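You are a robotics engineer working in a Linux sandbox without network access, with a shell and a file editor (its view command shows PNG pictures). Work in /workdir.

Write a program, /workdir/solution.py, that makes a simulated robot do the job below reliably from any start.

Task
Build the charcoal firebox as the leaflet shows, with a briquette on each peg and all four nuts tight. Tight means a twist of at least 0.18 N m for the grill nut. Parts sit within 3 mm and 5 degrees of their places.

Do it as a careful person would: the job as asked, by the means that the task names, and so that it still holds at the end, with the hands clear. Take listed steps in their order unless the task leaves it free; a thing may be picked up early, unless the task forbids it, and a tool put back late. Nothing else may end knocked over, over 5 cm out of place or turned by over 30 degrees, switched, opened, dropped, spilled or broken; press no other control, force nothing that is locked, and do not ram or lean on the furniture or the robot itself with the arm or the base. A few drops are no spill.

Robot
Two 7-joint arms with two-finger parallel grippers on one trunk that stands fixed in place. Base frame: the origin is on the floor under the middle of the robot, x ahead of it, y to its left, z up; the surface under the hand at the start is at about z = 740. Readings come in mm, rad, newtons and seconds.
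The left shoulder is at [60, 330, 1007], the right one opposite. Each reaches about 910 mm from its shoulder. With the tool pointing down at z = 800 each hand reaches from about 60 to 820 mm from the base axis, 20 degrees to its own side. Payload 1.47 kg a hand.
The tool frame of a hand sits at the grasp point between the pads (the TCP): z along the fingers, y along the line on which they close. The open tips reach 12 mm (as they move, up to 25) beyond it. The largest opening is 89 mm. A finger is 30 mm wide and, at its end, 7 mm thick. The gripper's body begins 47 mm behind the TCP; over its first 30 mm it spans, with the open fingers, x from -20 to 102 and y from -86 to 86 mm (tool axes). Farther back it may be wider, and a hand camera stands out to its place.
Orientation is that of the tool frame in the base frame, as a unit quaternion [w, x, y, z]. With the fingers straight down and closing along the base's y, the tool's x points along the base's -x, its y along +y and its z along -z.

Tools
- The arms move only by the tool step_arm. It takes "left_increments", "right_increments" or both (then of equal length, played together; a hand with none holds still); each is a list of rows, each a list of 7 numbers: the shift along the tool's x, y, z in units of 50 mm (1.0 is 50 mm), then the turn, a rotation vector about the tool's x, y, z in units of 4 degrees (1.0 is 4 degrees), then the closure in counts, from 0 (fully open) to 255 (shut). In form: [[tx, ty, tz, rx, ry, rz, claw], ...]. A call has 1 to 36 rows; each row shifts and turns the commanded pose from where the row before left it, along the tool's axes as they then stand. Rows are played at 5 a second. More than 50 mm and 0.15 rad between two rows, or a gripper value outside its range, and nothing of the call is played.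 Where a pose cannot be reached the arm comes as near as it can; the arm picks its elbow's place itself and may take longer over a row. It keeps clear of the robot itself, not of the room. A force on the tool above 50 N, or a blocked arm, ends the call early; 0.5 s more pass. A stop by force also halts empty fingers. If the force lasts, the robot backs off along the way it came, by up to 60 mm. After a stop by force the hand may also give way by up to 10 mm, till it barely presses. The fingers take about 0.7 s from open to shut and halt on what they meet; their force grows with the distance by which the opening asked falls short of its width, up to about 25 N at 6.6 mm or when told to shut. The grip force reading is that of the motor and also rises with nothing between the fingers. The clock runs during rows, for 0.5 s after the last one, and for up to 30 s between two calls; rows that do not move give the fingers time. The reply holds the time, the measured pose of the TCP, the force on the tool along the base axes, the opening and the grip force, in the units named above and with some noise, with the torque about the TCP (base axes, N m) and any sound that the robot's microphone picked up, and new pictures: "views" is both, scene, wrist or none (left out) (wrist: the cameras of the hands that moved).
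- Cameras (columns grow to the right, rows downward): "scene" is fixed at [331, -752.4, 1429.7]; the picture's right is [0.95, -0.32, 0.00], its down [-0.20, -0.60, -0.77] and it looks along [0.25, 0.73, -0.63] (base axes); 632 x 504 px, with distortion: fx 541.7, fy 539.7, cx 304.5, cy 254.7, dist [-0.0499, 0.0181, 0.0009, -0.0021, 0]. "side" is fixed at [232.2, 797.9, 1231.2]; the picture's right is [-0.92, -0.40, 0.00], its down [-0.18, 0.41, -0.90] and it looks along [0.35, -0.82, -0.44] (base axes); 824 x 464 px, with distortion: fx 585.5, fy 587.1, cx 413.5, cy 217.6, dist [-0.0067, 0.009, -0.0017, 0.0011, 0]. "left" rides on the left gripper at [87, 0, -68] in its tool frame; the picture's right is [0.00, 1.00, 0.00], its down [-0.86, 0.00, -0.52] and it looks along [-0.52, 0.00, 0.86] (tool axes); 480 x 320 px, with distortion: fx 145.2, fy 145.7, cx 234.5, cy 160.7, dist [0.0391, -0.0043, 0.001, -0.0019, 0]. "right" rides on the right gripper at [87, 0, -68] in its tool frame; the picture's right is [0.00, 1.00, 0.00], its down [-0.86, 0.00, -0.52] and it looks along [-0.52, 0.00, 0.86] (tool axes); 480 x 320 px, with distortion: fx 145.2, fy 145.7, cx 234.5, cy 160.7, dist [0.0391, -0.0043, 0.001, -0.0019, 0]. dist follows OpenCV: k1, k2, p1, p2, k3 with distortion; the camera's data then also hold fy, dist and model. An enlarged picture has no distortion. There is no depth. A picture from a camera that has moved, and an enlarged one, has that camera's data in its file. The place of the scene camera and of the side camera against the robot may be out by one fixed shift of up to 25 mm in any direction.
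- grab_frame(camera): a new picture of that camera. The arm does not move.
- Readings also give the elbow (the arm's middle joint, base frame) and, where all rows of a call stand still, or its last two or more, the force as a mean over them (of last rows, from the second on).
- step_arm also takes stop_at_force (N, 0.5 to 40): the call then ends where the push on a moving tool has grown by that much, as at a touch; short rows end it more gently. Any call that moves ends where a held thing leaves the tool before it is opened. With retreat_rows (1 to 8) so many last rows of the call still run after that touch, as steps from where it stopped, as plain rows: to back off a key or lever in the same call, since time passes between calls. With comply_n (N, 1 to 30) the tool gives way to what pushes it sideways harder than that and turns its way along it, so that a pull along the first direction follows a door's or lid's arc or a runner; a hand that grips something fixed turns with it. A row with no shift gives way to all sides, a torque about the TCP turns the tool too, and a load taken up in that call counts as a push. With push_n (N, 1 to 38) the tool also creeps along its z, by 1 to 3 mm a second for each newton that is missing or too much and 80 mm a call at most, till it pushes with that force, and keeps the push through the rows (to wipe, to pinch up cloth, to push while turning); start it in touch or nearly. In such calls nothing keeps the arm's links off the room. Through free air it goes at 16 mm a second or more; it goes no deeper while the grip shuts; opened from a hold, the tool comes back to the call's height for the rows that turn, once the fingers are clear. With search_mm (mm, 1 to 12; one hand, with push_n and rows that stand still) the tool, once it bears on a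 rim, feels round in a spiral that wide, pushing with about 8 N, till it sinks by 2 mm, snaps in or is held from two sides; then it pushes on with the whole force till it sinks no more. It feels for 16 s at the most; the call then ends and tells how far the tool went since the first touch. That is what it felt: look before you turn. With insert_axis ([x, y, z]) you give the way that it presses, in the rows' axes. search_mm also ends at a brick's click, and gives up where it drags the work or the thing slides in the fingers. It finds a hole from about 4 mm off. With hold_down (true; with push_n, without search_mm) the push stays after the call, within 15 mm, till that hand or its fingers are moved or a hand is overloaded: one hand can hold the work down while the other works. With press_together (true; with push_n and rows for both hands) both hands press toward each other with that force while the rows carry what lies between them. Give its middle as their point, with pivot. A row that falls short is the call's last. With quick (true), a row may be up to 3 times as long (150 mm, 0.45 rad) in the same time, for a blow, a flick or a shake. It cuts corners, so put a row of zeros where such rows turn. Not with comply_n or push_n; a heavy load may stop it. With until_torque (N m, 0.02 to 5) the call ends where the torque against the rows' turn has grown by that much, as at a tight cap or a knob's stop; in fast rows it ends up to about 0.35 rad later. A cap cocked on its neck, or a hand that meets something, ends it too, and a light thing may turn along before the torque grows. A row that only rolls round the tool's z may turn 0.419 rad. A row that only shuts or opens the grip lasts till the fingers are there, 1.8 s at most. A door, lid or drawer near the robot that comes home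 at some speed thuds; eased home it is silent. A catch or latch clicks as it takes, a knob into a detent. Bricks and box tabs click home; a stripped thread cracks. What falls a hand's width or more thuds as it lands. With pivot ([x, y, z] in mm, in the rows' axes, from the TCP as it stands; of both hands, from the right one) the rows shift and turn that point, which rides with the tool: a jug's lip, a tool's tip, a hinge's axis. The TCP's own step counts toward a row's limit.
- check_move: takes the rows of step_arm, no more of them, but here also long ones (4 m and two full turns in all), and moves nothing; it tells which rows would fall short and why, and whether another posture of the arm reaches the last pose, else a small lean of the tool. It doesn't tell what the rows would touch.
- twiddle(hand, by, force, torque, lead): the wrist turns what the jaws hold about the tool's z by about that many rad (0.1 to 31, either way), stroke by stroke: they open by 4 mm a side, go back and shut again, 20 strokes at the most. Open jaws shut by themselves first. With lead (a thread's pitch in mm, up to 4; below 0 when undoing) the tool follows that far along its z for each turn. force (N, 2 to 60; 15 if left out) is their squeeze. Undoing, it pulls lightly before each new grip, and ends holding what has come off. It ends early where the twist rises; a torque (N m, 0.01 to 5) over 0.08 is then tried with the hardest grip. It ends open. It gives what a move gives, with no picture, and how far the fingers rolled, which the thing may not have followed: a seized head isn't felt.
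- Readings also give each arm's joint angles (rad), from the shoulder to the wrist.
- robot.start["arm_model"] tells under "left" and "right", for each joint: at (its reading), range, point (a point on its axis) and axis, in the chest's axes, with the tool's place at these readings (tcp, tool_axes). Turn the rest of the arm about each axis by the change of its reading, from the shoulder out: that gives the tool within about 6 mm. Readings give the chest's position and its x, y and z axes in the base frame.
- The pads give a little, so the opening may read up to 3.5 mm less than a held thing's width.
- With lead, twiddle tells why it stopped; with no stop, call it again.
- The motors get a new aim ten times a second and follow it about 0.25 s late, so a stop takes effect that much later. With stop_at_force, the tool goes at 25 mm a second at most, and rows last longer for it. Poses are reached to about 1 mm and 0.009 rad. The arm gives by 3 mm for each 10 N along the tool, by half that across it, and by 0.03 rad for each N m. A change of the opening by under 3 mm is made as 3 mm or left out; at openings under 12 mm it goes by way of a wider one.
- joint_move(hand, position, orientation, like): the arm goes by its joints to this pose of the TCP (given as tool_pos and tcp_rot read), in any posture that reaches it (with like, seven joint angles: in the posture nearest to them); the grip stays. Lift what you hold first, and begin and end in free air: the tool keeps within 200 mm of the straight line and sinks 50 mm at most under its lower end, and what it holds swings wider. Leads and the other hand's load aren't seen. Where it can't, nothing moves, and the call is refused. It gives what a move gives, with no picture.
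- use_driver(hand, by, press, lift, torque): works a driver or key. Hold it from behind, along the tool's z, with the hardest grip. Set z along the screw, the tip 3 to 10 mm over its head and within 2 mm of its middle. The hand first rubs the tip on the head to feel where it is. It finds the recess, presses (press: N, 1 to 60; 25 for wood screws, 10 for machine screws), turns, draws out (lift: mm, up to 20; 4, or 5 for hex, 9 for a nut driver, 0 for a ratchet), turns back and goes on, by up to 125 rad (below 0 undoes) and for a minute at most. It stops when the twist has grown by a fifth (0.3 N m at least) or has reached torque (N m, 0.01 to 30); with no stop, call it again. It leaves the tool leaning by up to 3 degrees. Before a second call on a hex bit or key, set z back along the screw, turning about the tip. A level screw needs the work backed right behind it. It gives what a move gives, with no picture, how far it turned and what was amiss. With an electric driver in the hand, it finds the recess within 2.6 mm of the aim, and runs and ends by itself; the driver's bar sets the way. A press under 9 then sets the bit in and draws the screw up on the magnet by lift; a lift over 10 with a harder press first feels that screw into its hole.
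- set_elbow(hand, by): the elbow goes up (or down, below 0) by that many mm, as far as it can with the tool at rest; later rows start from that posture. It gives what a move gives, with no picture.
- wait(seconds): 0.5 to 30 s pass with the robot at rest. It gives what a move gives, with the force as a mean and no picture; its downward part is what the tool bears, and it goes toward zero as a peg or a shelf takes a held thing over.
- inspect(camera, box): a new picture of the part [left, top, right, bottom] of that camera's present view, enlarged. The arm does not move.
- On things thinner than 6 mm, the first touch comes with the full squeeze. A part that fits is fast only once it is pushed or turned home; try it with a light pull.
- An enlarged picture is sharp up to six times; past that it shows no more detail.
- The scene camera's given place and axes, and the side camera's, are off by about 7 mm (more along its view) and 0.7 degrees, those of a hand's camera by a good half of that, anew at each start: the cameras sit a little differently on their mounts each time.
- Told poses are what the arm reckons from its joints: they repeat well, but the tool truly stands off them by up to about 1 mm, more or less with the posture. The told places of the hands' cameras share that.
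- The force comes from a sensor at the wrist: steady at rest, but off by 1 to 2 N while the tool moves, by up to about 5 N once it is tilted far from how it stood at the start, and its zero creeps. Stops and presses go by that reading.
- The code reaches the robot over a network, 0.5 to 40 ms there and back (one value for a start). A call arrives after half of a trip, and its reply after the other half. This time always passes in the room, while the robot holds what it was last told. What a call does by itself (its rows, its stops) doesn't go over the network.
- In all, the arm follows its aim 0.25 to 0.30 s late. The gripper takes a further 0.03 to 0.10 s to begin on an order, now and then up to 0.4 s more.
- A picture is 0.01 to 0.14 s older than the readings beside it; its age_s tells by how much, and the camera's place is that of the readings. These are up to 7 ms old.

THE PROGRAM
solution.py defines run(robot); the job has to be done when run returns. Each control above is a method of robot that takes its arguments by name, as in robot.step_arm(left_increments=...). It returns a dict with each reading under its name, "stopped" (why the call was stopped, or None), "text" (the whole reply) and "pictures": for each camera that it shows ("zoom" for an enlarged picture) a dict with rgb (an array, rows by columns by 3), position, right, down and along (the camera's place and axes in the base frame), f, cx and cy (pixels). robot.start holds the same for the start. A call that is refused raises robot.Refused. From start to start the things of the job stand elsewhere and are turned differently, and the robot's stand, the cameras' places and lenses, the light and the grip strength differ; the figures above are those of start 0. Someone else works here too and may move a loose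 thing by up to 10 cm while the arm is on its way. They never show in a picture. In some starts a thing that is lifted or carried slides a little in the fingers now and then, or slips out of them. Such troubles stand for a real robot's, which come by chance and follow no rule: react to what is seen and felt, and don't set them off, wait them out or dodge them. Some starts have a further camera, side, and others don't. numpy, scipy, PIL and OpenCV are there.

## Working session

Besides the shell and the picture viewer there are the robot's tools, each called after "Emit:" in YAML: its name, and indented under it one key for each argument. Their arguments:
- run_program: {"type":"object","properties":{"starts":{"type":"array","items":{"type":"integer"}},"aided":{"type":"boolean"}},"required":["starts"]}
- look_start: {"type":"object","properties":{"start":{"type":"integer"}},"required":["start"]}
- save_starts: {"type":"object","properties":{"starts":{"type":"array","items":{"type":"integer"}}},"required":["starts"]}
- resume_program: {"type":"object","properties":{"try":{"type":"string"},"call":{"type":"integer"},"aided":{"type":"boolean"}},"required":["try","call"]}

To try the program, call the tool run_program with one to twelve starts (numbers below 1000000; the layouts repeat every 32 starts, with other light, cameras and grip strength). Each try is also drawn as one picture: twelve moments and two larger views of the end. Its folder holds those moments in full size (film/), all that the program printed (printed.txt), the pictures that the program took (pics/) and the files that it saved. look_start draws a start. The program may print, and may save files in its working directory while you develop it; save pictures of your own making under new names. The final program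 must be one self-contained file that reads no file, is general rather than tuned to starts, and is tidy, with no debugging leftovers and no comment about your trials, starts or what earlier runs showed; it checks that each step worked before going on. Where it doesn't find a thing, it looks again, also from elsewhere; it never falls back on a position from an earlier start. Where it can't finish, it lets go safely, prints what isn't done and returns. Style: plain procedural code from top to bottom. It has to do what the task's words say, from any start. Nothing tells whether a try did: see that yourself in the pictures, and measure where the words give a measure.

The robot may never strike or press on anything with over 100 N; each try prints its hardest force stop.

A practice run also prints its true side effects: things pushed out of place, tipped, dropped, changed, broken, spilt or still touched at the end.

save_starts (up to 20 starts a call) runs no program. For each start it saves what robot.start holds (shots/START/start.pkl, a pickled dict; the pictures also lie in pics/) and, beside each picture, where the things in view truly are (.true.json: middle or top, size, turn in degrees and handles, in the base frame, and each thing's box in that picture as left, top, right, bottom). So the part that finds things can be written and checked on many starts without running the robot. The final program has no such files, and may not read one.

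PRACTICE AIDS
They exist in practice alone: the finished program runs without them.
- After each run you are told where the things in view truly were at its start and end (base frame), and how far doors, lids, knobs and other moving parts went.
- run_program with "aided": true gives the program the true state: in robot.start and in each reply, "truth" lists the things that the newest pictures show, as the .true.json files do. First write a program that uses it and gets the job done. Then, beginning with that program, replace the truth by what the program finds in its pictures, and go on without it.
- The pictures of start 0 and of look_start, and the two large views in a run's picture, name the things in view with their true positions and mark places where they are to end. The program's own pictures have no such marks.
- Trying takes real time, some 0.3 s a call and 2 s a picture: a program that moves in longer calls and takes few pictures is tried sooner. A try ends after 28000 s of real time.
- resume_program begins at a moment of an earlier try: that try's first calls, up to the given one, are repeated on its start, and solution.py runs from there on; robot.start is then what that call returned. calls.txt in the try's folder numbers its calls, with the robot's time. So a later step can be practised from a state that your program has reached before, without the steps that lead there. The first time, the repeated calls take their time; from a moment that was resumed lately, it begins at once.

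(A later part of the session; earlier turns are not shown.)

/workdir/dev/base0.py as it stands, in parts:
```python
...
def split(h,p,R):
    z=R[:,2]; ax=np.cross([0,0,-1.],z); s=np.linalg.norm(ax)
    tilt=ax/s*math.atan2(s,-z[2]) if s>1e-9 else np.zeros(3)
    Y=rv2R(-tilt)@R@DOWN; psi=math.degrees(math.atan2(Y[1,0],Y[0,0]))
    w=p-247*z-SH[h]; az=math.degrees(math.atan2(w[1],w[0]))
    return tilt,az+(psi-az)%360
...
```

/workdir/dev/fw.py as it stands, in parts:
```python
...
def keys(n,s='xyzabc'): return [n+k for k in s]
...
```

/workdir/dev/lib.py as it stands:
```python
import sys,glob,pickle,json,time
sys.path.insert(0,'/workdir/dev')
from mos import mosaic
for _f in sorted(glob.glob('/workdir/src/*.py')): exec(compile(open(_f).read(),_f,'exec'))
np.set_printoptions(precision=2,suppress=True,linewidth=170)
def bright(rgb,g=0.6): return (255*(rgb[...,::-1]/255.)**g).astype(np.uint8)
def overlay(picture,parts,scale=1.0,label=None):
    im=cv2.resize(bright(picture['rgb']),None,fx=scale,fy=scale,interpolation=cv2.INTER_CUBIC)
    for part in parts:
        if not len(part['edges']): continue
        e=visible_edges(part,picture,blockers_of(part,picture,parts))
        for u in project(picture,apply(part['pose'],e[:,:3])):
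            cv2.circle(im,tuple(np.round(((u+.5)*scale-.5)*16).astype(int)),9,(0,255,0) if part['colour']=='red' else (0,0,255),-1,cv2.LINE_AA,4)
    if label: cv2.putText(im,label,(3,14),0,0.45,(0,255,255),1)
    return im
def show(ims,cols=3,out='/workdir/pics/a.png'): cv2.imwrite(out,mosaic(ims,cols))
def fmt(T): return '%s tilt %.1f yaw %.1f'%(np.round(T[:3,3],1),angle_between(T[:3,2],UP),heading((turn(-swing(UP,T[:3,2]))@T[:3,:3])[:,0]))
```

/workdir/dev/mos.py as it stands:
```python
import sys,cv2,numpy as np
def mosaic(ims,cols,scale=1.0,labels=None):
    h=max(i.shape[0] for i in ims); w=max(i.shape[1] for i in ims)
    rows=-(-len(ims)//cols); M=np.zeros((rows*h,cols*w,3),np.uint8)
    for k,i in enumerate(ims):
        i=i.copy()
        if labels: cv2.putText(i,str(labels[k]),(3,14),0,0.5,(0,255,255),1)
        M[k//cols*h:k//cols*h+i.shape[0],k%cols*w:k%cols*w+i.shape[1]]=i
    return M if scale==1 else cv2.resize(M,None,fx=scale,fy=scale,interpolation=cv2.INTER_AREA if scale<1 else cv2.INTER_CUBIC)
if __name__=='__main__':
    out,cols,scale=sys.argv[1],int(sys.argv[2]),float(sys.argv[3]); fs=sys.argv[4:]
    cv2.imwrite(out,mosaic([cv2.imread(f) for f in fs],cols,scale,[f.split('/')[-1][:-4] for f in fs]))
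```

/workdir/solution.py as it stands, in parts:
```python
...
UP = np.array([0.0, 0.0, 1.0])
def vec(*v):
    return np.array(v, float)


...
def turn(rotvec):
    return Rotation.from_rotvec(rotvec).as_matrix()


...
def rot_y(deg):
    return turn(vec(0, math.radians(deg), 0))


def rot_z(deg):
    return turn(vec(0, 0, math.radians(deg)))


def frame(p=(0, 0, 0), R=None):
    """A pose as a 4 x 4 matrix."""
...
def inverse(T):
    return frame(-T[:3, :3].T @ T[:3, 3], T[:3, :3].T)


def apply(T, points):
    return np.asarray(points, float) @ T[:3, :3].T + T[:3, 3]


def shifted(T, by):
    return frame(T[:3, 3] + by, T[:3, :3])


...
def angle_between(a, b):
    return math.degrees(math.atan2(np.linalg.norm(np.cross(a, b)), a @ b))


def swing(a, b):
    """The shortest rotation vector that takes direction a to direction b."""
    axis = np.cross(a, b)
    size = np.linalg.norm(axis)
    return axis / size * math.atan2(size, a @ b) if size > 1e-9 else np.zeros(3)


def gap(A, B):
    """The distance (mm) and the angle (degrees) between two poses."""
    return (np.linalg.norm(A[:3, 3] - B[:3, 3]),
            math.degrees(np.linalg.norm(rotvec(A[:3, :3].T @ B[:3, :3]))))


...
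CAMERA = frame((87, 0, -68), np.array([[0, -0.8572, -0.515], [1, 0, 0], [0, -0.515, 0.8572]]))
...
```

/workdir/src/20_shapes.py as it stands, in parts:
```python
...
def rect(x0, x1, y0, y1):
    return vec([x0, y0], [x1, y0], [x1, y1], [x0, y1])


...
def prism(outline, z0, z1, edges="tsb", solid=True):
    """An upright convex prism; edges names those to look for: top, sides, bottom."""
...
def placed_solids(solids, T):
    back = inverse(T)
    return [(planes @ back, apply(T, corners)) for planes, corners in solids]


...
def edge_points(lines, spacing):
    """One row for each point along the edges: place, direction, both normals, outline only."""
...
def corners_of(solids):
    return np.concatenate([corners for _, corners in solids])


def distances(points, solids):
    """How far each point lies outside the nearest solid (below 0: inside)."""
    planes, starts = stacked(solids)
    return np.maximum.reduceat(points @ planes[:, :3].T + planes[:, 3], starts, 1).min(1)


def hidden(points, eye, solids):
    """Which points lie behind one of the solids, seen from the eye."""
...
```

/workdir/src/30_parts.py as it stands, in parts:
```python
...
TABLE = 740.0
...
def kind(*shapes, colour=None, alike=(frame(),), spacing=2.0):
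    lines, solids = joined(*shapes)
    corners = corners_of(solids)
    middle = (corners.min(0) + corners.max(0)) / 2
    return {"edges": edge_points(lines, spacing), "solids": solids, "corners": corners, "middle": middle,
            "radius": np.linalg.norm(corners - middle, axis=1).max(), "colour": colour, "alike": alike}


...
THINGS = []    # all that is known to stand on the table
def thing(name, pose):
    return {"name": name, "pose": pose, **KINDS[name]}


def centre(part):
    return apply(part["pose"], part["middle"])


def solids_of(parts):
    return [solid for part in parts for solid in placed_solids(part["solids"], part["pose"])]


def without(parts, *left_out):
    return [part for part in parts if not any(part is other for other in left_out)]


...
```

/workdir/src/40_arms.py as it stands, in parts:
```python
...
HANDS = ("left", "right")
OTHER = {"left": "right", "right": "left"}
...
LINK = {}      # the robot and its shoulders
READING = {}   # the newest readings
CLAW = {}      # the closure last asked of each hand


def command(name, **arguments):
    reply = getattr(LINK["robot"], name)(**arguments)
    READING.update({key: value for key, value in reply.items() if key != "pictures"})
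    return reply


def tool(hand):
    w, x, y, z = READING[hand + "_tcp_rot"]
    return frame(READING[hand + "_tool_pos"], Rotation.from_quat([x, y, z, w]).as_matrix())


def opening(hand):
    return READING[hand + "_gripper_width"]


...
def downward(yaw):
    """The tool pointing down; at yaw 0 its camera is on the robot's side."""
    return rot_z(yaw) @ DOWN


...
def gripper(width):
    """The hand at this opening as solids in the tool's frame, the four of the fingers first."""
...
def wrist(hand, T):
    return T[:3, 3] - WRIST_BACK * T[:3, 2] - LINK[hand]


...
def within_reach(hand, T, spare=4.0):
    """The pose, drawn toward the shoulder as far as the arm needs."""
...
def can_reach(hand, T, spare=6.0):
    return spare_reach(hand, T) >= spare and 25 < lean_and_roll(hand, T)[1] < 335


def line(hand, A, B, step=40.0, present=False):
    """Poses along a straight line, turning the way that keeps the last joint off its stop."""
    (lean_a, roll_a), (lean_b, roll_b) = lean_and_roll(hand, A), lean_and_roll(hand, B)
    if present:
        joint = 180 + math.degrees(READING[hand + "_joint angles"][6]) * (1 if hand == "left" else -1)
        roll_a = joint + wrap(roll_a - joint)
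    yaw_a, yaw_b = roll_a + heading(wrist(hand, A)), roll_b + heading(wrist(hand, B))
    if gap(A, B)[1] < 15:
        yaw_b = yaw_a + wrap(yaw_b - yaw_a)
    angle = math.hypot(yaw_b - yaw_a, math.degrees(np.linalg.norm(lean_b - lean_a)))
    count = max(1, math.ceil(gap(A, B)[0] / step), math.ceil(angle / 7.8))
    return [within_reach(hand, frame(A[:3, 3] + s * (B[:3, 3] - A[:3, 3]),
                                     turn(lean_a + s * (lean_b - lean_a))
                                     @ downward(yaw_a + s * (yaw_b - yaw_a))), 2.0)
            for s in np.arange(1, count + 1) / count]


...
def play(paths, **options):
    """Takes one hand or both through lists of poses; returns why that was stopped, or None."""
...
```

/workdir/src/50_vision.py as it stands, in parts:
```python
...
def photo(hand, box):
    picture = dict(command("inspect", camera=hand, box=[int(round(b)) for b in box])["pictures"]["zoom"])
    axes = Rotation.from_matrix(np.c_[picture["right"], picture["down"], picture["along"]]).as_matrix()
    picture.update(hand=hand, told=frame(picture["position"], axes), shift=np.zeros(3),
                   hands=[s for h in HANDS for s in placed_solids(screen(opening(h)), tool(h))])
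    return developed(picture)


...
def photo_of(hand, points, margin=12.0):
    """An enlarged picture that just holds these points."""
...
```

```bash
cd /workdir && python - <<'EOF'
s=open('src/20_shapes.py').read()
s=s.replace('''def distances(''','''def cloud_of(solids, spacing):
    """Points along all edges of the solids."""
    points = []
    for _, corners in solids:
        low, high = np.split(corners, 2)
        for a, b in zip(np.r_[low, high, low], np.r_[np.roll(low, 1, 0), np.roll(high, 1, 0), high]):
            points.append(np.linspace(a, b, math.ceil(np.linalg.norm(b - a) / spacing), endpoint=False))
    return np.concatenate(points)


def distances(''')
open('src/20_shapes.py','w').write(s)
s=open('src/30_parts.py').read()
s=s.replace('''    return {"edges": edge_points(lines, spacing), "solids": solids, "corners": corners, "middle": middle,
''','''    return {"edges": edge_points(lines, spacing), "solids": solids, "corners": corners, "middle": middle,
            "cloud": cloud_of(solids, 2 * spacing),
''')
open('src/30_parts.py','w').write(s)
s=open('src/40_arms.py').read()
s=s.replace('def line(hand, A, B, step=40.0, present=False):','def line(hand, A, B, step=45.0):').replace('    if present:\n','    if gap(tool(hand), A)[1] < 5:\n')
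s=s.replace('''CLAW = {}      # the closure last asked of each hand
''','''CLAW = {}      # the closure last asked of each hand
HELD = {}      # the part in each hand; its "grip" is its pose in the tool's frame


class Trouble(Exception):
    """A step did not go as it should."""
''')
s=s.replace('''    READING.update({key: value for key, value in reply.items() if key != "pictures"})
''','''    READING.update({key: value for key, value in reply.items() if key != "pictures"})
    for hand, part in HELD.items():
        part["pose"] = tool(hand) @ part["grip"]
''')
open('src/40_arms.py','w').write(s)
EOF
cat > src/45_paths.py <<'EOF'
# ---------------------------------------------------------------- free paths

AMPLE = 30.0


def surroundings(parts):
    """The parts, made ready for clearance()."""
    return [(centre(part), part["radius"], apply(part["pose"], part["cloud"]), solids_of([part])) for part in parts]


def clearance(T, moving, around):
    """The least gap between the solids that ride with pose T and the table or the things around."""
    corners, back = apply(T, corners_of(moving)), inverse(T)
    low, high = corners.min(0) - AMPLE, corners.max(0) + AMPLE
    least = min(AMPLE, corners[:, 2].min() - TABLE)
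    for middle, radius, cloud, solids in around:
        if np.linalg.norm(middle - middle.clip(low, high)) < radius:
            cloud = cloud[((cloud > low) & (cloud < high)).all(1)]
            least = min(least, distances(corners, solids).min(), distances(apply(back, cloud), moving).min(initial=AMPLE))
    return least


def hand_as_thing(T, width, spare=0.0):
    solids = [(planes - (0, 0, 0, spare), corners) for planes, corners in gripper(width)]
    return {"name": "hand", "pose": T, **kind(([], solids), spacing=8.0)}


def obstacles(hand):
    """All that this hand has to keep clear of on its way."""
    other = OTHER[hand]
    return without(THINGS, HELD.get(hand)) + [hand_as_thing(tool(other), opening(other), 15.0)]


def riding(hand):
    """The hand and what it holds, as solids in the tool's frame."""
    load = placed_solids(HELD[hand]["solids"], HELD[hand]["grip"]) if hand in HELD else []
    return gripper(opening(hand)) + load


def route(hand, goal):
    """Poses from here to the goal that touch nothing: straight if that is free, else over the top."""
    start, moving, around = tool(hand), riding(hand), surroundings(obstacles(hand))
    needed = min(15.0, clearance(start, moving, around) - 1, clearance(goal, moving, around) - 1)
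    for height in (0, 830, 870, 910, 950, 990, 1030, 1080):
        ends = [within_reach(hand, shifted(T, UP * max(0, height - T[2, 3]))) for T in (start, goal)]
        legs = [leg for leg in zip([start] + ends, ends + [goal]) if max(gap(*leg)) > 0.01]
        wanted = [needed if i in (0, len(legs) - 1) and height else max(needed, 12.0) for i in range(len(legs))]
        if all(clearance(T, moving, around) >= least for leg, least in zip(legs, wanted)
               for T in line(hand, *leg, 20.0)):
            return [T for leg in legs for T in line(hand, *leg)] or [goal]
    raise Trouble(f"the {hand} hand has no free way")


def travel(goals):
    """Takes one hand or both to their goals through free air."""
    stopped = play({hand: route(hand, goal) + [goal] for hand, goal in goals.items()})
    if stopped:
        raise Trouble(f"a hand was stopped on its way: {stopped}")
    for hand, goal in goals.items():
        if max(gap(tool(hand), goal)) > 3:
            play({hand: line(hand, tool(hand), goal, 20.0) + [goal]})
        if max(gap(tool(hand), goal)) > 6:
            raise Trouble(f"the {hand} hand fell short of its goal")


def direction(azimuth, slant):
    return rot_z(azimuth) @ rot_y(slant) @ UP


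def viewpoint(hand, target, wanted, distance, facing=None, avoid=(), seen_through=()):
    """A free pose from which the hand's camera sees the target from near the wanted direction."""
    sight = rot_y(-16) @ UP
    facing = tool(hand) if facing is None else facing
    parts = obstacles(hand) + list(avoid)
    moving, around = riding(hand), surroundings(parts)
    blockers = solids_of([p for p in without(parts, *seen_through)
                          if np.linalg.norm(centre(p) - target) > p["radius"] or p["name"] == "hand"])
    ways = [wanted] + [direction(a, s) for s in (15, 30, 45, 58) for a in range(0, 360, 20)]
    choices = []
    for way, yaw, farther in itertools.product(ways, range(0, 360, 30), (1, 1.3)):
        R = turn(swing(downward(yaw) @ sight, -way)) @ downward(yaw)
        T = frame(target + way * distance * farther - R @ CAMERA[:3, 3], R)
        lean = angle_between(R[:, 2], -UP)
        if lean < 50:
            choices.append((angle_between(way, wanted) + 0.15 * gap(T, facing)[1] + 0.2 * lean + 30 * farther, T))
    for _, T in sorted(choices, key=lambda choice: choice[0]):
        if can_reach(hand, T, 15) and np.hypot(*wrist(hand, T)[:2]) > 200 \
                and not hidden(target[None], apply(T, CAMERA[:3, 3]), blockers)[0] \
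                and clearance(T, moving, around) >= 25:
            return T
    raise Trouble(f"the {hand} hand finds no place to look from")


EOF
cat > dev/build.sh <<'EOF'
#!/bin/sh
# build.sh [extra dev files...] : src + extras -> solution.py
cd /workdir && cat src/*.py "$@" > solution.py && python -c "
s=open('solution.py').read().rstrip('\n')+'\n'; open('solution.py','w').write(s); compile(s,'solution.py','exec'); print(s.count('\n'),'lines')"
EOF
chmod +x dev/build.sh
cat > dev/t6.py <<'EOF'
import pickle
def keep(p): return {k:v for k,v in p.items() if k not in ('soft','maps')}
def run(robot):
    LINK.update(robot=robot,left=vec(60,330,1007),right=vec(60,-330,1007)); READING.update(robot.start); CLAW.update(left=0,right=0)
    shots=[]; truth=list(robot.start.get('truth',[]))
    R=rot_y(-16)@downward(180)
    for L,Rr in (((470,470),(480,-90)),((730,450),(740,-100)),((730,180),(760,-370)),((470,180),(480,-370))):
        G={h:within_reach(h,frame(vec(*xy,1140)-R@CAMERA[:3,3],R),15) for h,xy in (('left',L),('right',Rr))}
        travel(G)
        for h in HANDS:
            shots.append(keep(photo(h,[115,35,355,195]))); truth+=READING.get('truth',[])
    H=[t for t in truth if 'hearth' in t['name']][0]; c=vec(*H['centre'])
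    THINGS.append(thing('hearth',frame((c[0],c[1],740),rot_z(H['yaw']))))
    THINGS.append({'name':'x','pose':frame(),**kind(prism(rect(300,1000,-600,700),740,872),spacing=20)})
    cal=[]
    for h in HANDS:
        side=1 if h=='left' else -1
        if h=='right': travel({'left':frame((400,400,1050),downward(180))})
        for az,sl,yaw in ((90,28,90),(180,10,180),(180,35,270)):
            T=viewpoint(h,c,direction(az*side,sl),300,frame(R=downward(yaw*side)))
            travel({h:T}); cal.append(keep(photo_of(h,apply(THINGS[0]['pose'],THINGS[0]['corners']),25)))
    pickle.dump(dict(survey=shots,cal=cal,truth=truth,lens={h:{k:v for k,v in robot.start['pictures'][h].items() if k!='rgb'} for h in HANDS},chest=robot.start['chest position']),open('survey.pkl','wb'))
EOF
dev/build.sh dev/t6.py; python - <<'EOF'
import pickle,numpy as np
for i in range(0,32,3):
    s=pickle.load(open(f'/workdir/shots/{i}/start.pkl','rb'))
    print(i,s['chest position'],s['left_tool_pos'],s['right_tool_pos'],s['left_joint angles'][6],s['right_joint angles'][6],s['pictures']['left']['f'],s['pictures']['left']['cx'],s['pictures']['left']['cy'],np.round(s['pictures']['scene']['position']), s['arm_model']['left'].keys() if i==0 else '')
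print(s['arm_model']['left'])
EOF
```

```text
795 lines
0 [-0.0, -0.1, 1007.0] [417.7, 199.3, 1034.5] [360.4, -154.0, 1085.8] -2.704 -2.436 145.2 234.5 160.7 [ 331. -752. 1430.] dict_keys(['at', 'range', 'point', 'axis', 'slides', 'tcp', 'tool_axes'])
3 [0.0, 0.0, 1007.1] [383.7, 258.6, 1077.6] [374.9, -113.7, 1092.6] -2.532 -2.478 145.2 234.5 160.7 [ 337.  837. 1366.] 
6 [-0.0, 0.2, 1007.1] [331.8, 623.5, 1059.3] [442.8, -135.0, 1049.2] 2.286 -2.597 145.2 234.5 160.7 [ 264.  802. 1572.] 
9 [-0.0, 0.0, 1007.0] [478.1, 633.2, 1001.5] [418.6, -197.6, 1021.1] 2.417 -2.421 145.2 234.5 160.7 [ 236.  589. 1721.] 
12 [-0.0, -0.0, 1007.1] [439.1, 226.6, 1092.3] [425.6, -183.7, 1075.3] -2.66 -2.433 145.2 234.5 160.7 [ 210.  744. 1365.] 
15 [0.0, 0.0, 1007.1] [350.0, 606.2, 1073.6] [416.1, -203.0, 1059.6] 2.347 -2.423 145.2 234.5 160.7 [ 336.  734. 1662.] 
18 [-0.1, -0.1, 1007.0] [474.8, 245.4, 992.4] [427.3, -177.4, 1023.6] -2.529 -2.435 145.2 234.5 160.7 [ 890. -439. 1698.] 
21 [0.0, 0.0, 1007.1] [462.2, 301.8, 1009.2] [440.9, -140.2, 1058.0] -2.66 -2.48 145.2 234.5 160.7 [ 426.  628. 1669.] 
24 [-0.1, 0.0, 1007.0] [426.3, 275.3, 1019.6] [382.9, -84.2, 1074.0] -2.704 -2.459 145.2 234.5 160.7 [ 394.  604. 1583.] 
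27 [0.1, -0.1, 1006.9] [465.7, 649.1, 1015.4] [421.5, -191.0, 1058.9] 2.471 -2.424 145.2 234.5 160.7 [ 468.  724. 1733.] 
30 [-0.2, -0.1, 1007.0] [493.3, 204.0, 995.0] [367.2, -135.1, 1078.5] -2.442 -2.421 145.2 234.5 160.7 [ 628. -920. 1761.] 
{'at': [1.83137, -0.52081, -1.32052, 2.01882, -0.52342, 1.30324, -2.44241], 'range': [[-3.05433, 3.05433], [-2.02458, 2.05949], [-3.05433, 3.05433], [-0.05236, 3.15905], [-3.05433, 3.05433], [-1.65806, 3.10669], [-3.05433, 3.05433]], 'point': [[60.0, 330.0, 0.0], [60.0, 330.0, 0.0], [97.6, 470.9, 254.2], [143.8, 446.9, 260.6], [435.2, 252.7, 234.7], [435.2, 252.7, 234.7], [493.4, 203.8, 137.7]], 'axis': [[0.0, 0.0, -1.0], [0.9663, -0.2576, 0.0], [-0.1282, -0.4808, -0.8674], [0.4558, 0.7482, -0.4821], [-0.7384, 0.6203, 0.2646], [0.6432, 0.7657, -0.0001], [0.0002, -0.0001, 1.0]], 'slides': [False, False, False, False, False, False, False], 'tcp': [493.4, 203.8, -12.1], 'tool_axes': [[-1.0, -0.0005, 0.0002], [-0.0005, 1.0, 0.0001], [-0.0002, 0.0001, -1.0]]}
```

Emit:
run_program:
  starts: [64,65]
  aided: true

```text
start 64: the program ran to its end; ended at 32 s after 25 calls; force stops 0; side effects: none; picture: runs/009_start64/film.png
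truly, at the start (base frame, mm): cast iron hearth middle [638.0, 14.0, 755.0], turned 178.0 degrees; corner post middle [580.0, 155.0, 810.0], turned -90.0 degrees; corner post middle [642.0, 155.0, 810.0], turned -90.0 degrees; corner post middle [704.0, 155.0, 810.0], turned -90.0 degrees; corner post middle [766.0, 155.0, 810.0], turned -90.0 degrees; side panel middle [672.0, 305.0, 792.0], turned -90.0 degrees; side panel middle [720.0, 305.0, 792.0], turned -90.0 degrees; side panel middle [767.0, 305.0, 792.0], turned -90.0 degrees; front panel middle [621.0, 305.0, 792.0], turned -90.0 degrees; draft slide middle [417.0, 290.0, 744.0], turned 28.0 degrees; ash pan middle [501.0, -136.0, 756.0], turned -84.0 degrees; fire grate middle [539.0, -289.0, 766.0], turned -94.0 degrees; hex briquette middle [483.0, -385.0, 768.0], turned 53.0 degrees; hex briquette middle [590.0, -388.0, 768.0], turned -94.0 degrees; hex briquette middle [735.0, -402.0, 768.0], turned 142.0 degrees; hex briquette middle [629.0, -326.0, 768.0], turned 108.0 degrees
truly, at the end (base frame, mm): cast iron hearth middle [638.0, 14.0, 755.0], turned 178.0 degrees; corner post middle [580.0, 155.0, 810.0], turned -90.0 degrees; corner post middle [642.0, 155.0, 810.0], turned -90.0 degrees; corner post middle [704.0, 155.0, 810.0], turned -90.0 degrees; corner post middle [766.0, 155.0, 810.0], turned -90.0 degrees; side panel middle [672.0, 305.0, 792.0], turned -90.0 degrees; side panel middle [720.0, 305.0, 792.0], turned -90.0 degrees; side panel middle [767.0, 305.0, 792.0], turned -90.0 degrees; front panel middle [621.0, 305.0, 792.0], turned -90.0 degrees; draft slide middle [417.0, 290.0, 744.0], turned 28.0 degrees; ash pan middle [501.0, -136.0, 756.0], turned -84.0 degrees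; fire grate middle [539.0, -289.0, 766.0], turned -94.0 degrees; hex briquette middle [483.0, -385.0, 768.0], turned 53.0 degrees; hex briquette middle [590.0, -388.0, 768.0], turned -94.0 degrees; hex briquette middle [735.0, -402.0, 768.0], turned 142.0 degrees; hex briquette middle [629.0, -326.0, 768.0], turned 108.0 degrees

start 65: the program ran to its end; ended at 34 s after 25 calls; force stops 0; side effects: none; picture: runs/009_start65/film.png
truly, at the start (base frame, mm): cast iron hearth middle [592.0, 101.0, 755.0], turned -100.0 degrees; corner post middle [580.0, 255.0, 810.0], turned -90.0 degrees; corner post middle [642.0, 255.0, 810.0], turned -90.0 degrees; corner post middle [704.0, 255.0, 810.0], turned -90.0 degrees; corner post middle [766.0, 255.0, 810.0], turned -90.0 degrees; side panel middle [672.0, 405.0, 792.0], turned -90.0 degrees; side panel middle [720.0, 405.0, 792.0], turned -90.0 degrees; side panel middle [768.0, 405.0, 792.0], turned -90.0 degrees; front panel middle [621.0, 405.0, 792.0], turned -90.0 degrees; draft slide middle [505.0, 329.0, 752.0], turned 28.0 degrees; ash pan middle [521.0, -54.0, 756.0], turned -90.0 degrees; fire grate middle [521.0, -175.0, 766.0], turned -90.0 degrees; hex briquette middle [555.0, -327.0, 760.0], turned 151.0 degrees; hex briquette middle [714.0, -326.0, 760.0], turned 37.0 degrees; hex briquette middle [783.0, -186.0, 764.0], turned -7.0 degrees; hex briquette middle [803.0, -302.0, 760.0], turned 116.0 degrees
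truly, at the end (base frame, mm): cast iron hearth middle [592.0, 101.0, 755.0], turned -100.0 degrees; corner post middle [580.0, 255.0, 810.0], turned -90.0 degrees; corner post middle [642.0, 255.0, 810.0], turned -90.0 degrees; corner post middle [704.0, 255.0, 810.0], turned -90.0 degrees; corner post middle [766.0, 255.0, 810.0], turned -90.0 degrees; side panel middle [672.0, 405.0, 792.0], turned -90.0 degrees; side panel middle [720.0, 405.0, 792.0], turned -90.0 degrees; side panel middle [768.0, 405.0, 792.0], turned -90.0 degrees; front panel middle [621.0, 405.0, 792.0], turned -90.0 degrees; draft slide middle [505.0, 329.0, 752.0], turned 28.0 degrees; ash pan middle [521.0, -54.0, 756.0], turned -90.0 degrees; fire grate middle [521.0, -175.0, 766.0], turned -90.0 degrees; hex briquette middle [555.0, -327.0, 760.0], turned 151.0 degrees; hex briquette middle [714.0, -326.0, 760.0], turned 37.0 degrees; hex briquette middle [783.0, -186.0, 764.0], turned -7.0 degrees; hex briquette middle [803.0, -302.0, 760.0], turned 116.0 degrees
```

```bash
cd /workdir
python - <<'EOF'
import json,glob
for i in range(32):
    T={}
    for f in glob.glob(f'shots/{i}/pics/*.true.json'):
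        for t in json.load(open(f))['things']: T[(t['name'],tuple(t['centre']))]=t
    g=lambda n:[t for (k,_),t in T.items() if n in k]
    h=g('hearth')[0]; p=min(g('post'),key=lambda t:t['centre'][0]); s=g('slide')
    print(i,'H',[int(v) for v in h['centre'][:2]],int((h['yaw']+45)%90-45),'P',[int(v) for v in p['centre'][:2]],'S',[int(v) for v in s[0]['centre']],s[0]['tilt'],'B',[t['tilt'] for t in g('briq')],int(max(t['centre'][0] for t in g('briq'))),'G',g('grate')[0]['tilt'],'pan',g('pan')[-1]['tilt'] if 0 else [t['tilt'] for t in g('ash')])
EOF
```

```text
0 H [638, 14] -2 P [580, 155] S [417, 290, 744] 65 B [0, 0, 0, 0] 735 G 0 pan [0]
1 H [592, 101] -10 P [580, 255] S [505, 329, 752] 65 B [0, 0, 19, 0] 803 G 0 pan [0]
2 H [646, 56] 3 P [582, 211] S [604, 473, 747] 77 B [0, 0, 0, 0] 765 G 0 pan [0]
3 H [626, 120] 7 P [580, 255] S [540, 349, 752] 65 B [0, 0, 16, 0] 735 G 6 pan [0]
4 H [594, -30] -4 P [580, 105] S [545, 206, 752] 65 B [0, 90, 0, 0] 782 G 0 pan [0]
5 H [627, 71] 4 P [572, 201] S [487, 471, 744] 65 B [0, 0, 20, 0] 756 G 0 pan [0]
6 H [581, 64] 10 P [580, 205] S [485, 482, 744] 65 B [0, 0, 14, 0] 682 G 0 pan [0]
7 H [683, -27] 13 P [630, 105] S [613, 286, 757] 90 B [0, 0, 0, 14] 822 G 6 pan [0]
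8 H [591, 126] -2 P [588, 251] S [396, 422, 744] 65 B [0, 0, 0, 20] 798 G 6 pan [0]
9 H [572, -57] -5 P [587, 110] S [564, 362, 747] 77 B [0, 90, 0, 0] 704 G 6 pan [0]
10 H [606, 11] -18 P [580, 155] S [586, 422, 747] 77 B [0, 0, 0, 15] 807 G 0 pan [0]
11 H [582, 184] -1 P [580, 305] S [592, 603, 744] 65 B [20, 0, 13, 0] 805 G 0 pan [0]
12 H [574, 61] -9 P [598, 194] S [518, 317, 752] 65 B [90, 0, 0, 0] 770 G 6 pan [0]
13 H [675, 123] 8 P [580, 255] S [561, 381, 757] 90 B [0, 21, 17, 0] 781 G 6 pan [0]
14 H [662, -35] -10 P [630, 105] S [618, 255, 773] 2 B [90, 0, 0, 0] 781 G 6 pan [0]
15 H [682, 0] 5 P [630, 155] S [568, 338, 752] 65 B [0, 0, 0, 0] 727 G 0 pan [0]
16 H [662, -60] -2 P [580, 105] S [352, 262, 744] 65 B [0, 0, 0, 0] 776 G 0 pan [0]
17 H [624, -46] 11 P [595, 118] S [569, 287, 757] 90 B [0, 19, 0, 0] 764 G 6 pan [0]
18 H [592, 16] -4 P [580, 155] S [478, 465, 744] 65 B [0, 0, 17, 16] 802 G 4 pan [0]
19 H [573, 121] -11 P [630, 255] S [537, 403, 752] 65 B [0, 0, 0, 0] 852 G 6 pan [0]
20 H [609, -27] -7 P [580, 105] S [527, 374, 747] 77 B [0, 0, 90, 0] 752 G 0 pan [0]
21 H [673, 109] -16 P [640, 249] S [610, 423, 757] 90 B [0, 0, 0, 15] 857 G 0 pan [0]
22 H [710, 118] 3 P [633, 267] S [454, 478, 744] 65 B [0, 18, 0, 0] 850 G 0 pan [0]
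23 H [680, 12] 10 P [630, 155] S [495, 289, 744] 65 B [90, 0, 0, 0] 810 G 0 pan [0]
24 H [597, 59] 8 P [630, 205] S [565, 332, 752] 65 B [19, 15, 0, 0] 785 G 0 pan [0]
25 H [615, 48] 4 P [580, 205] S [465, 406, 747] 77 B [0, 0, 0, 0] 798 G 0 pan [0]
26 H [520, 149] 0 P [580, 305] S [398, 517, 744] 65 B [0, 0, 0, 0] 731 G 0 pan [0]
27 H [533, -46] -4 P [580, 105] S [566, 368, 746] 62 B [90, 18, 0, 0] 876 G 0 pan [0]
28 H [696, -2] 2 P [630, 155] S [641, 456, 744] 65 B [0, 90, 0, 0] 868 G 6 pan [0]
29 H [613, 69] -4 P [580, 205] S [450, 335, 744] 65 B [0, 17, 0, 90] 818 G 0 pan [0]
30 H [542, 74] -11 P [580, 205] S [422, 435, 744] 65 B [0, 0, 0, 0] 755 G 0 pan [0]
31 H [502, 40] 3 P [580, 205] S [569, 483, 744] 65 B [17, 0, 0, 0] 803 G 0 pan [0]
```

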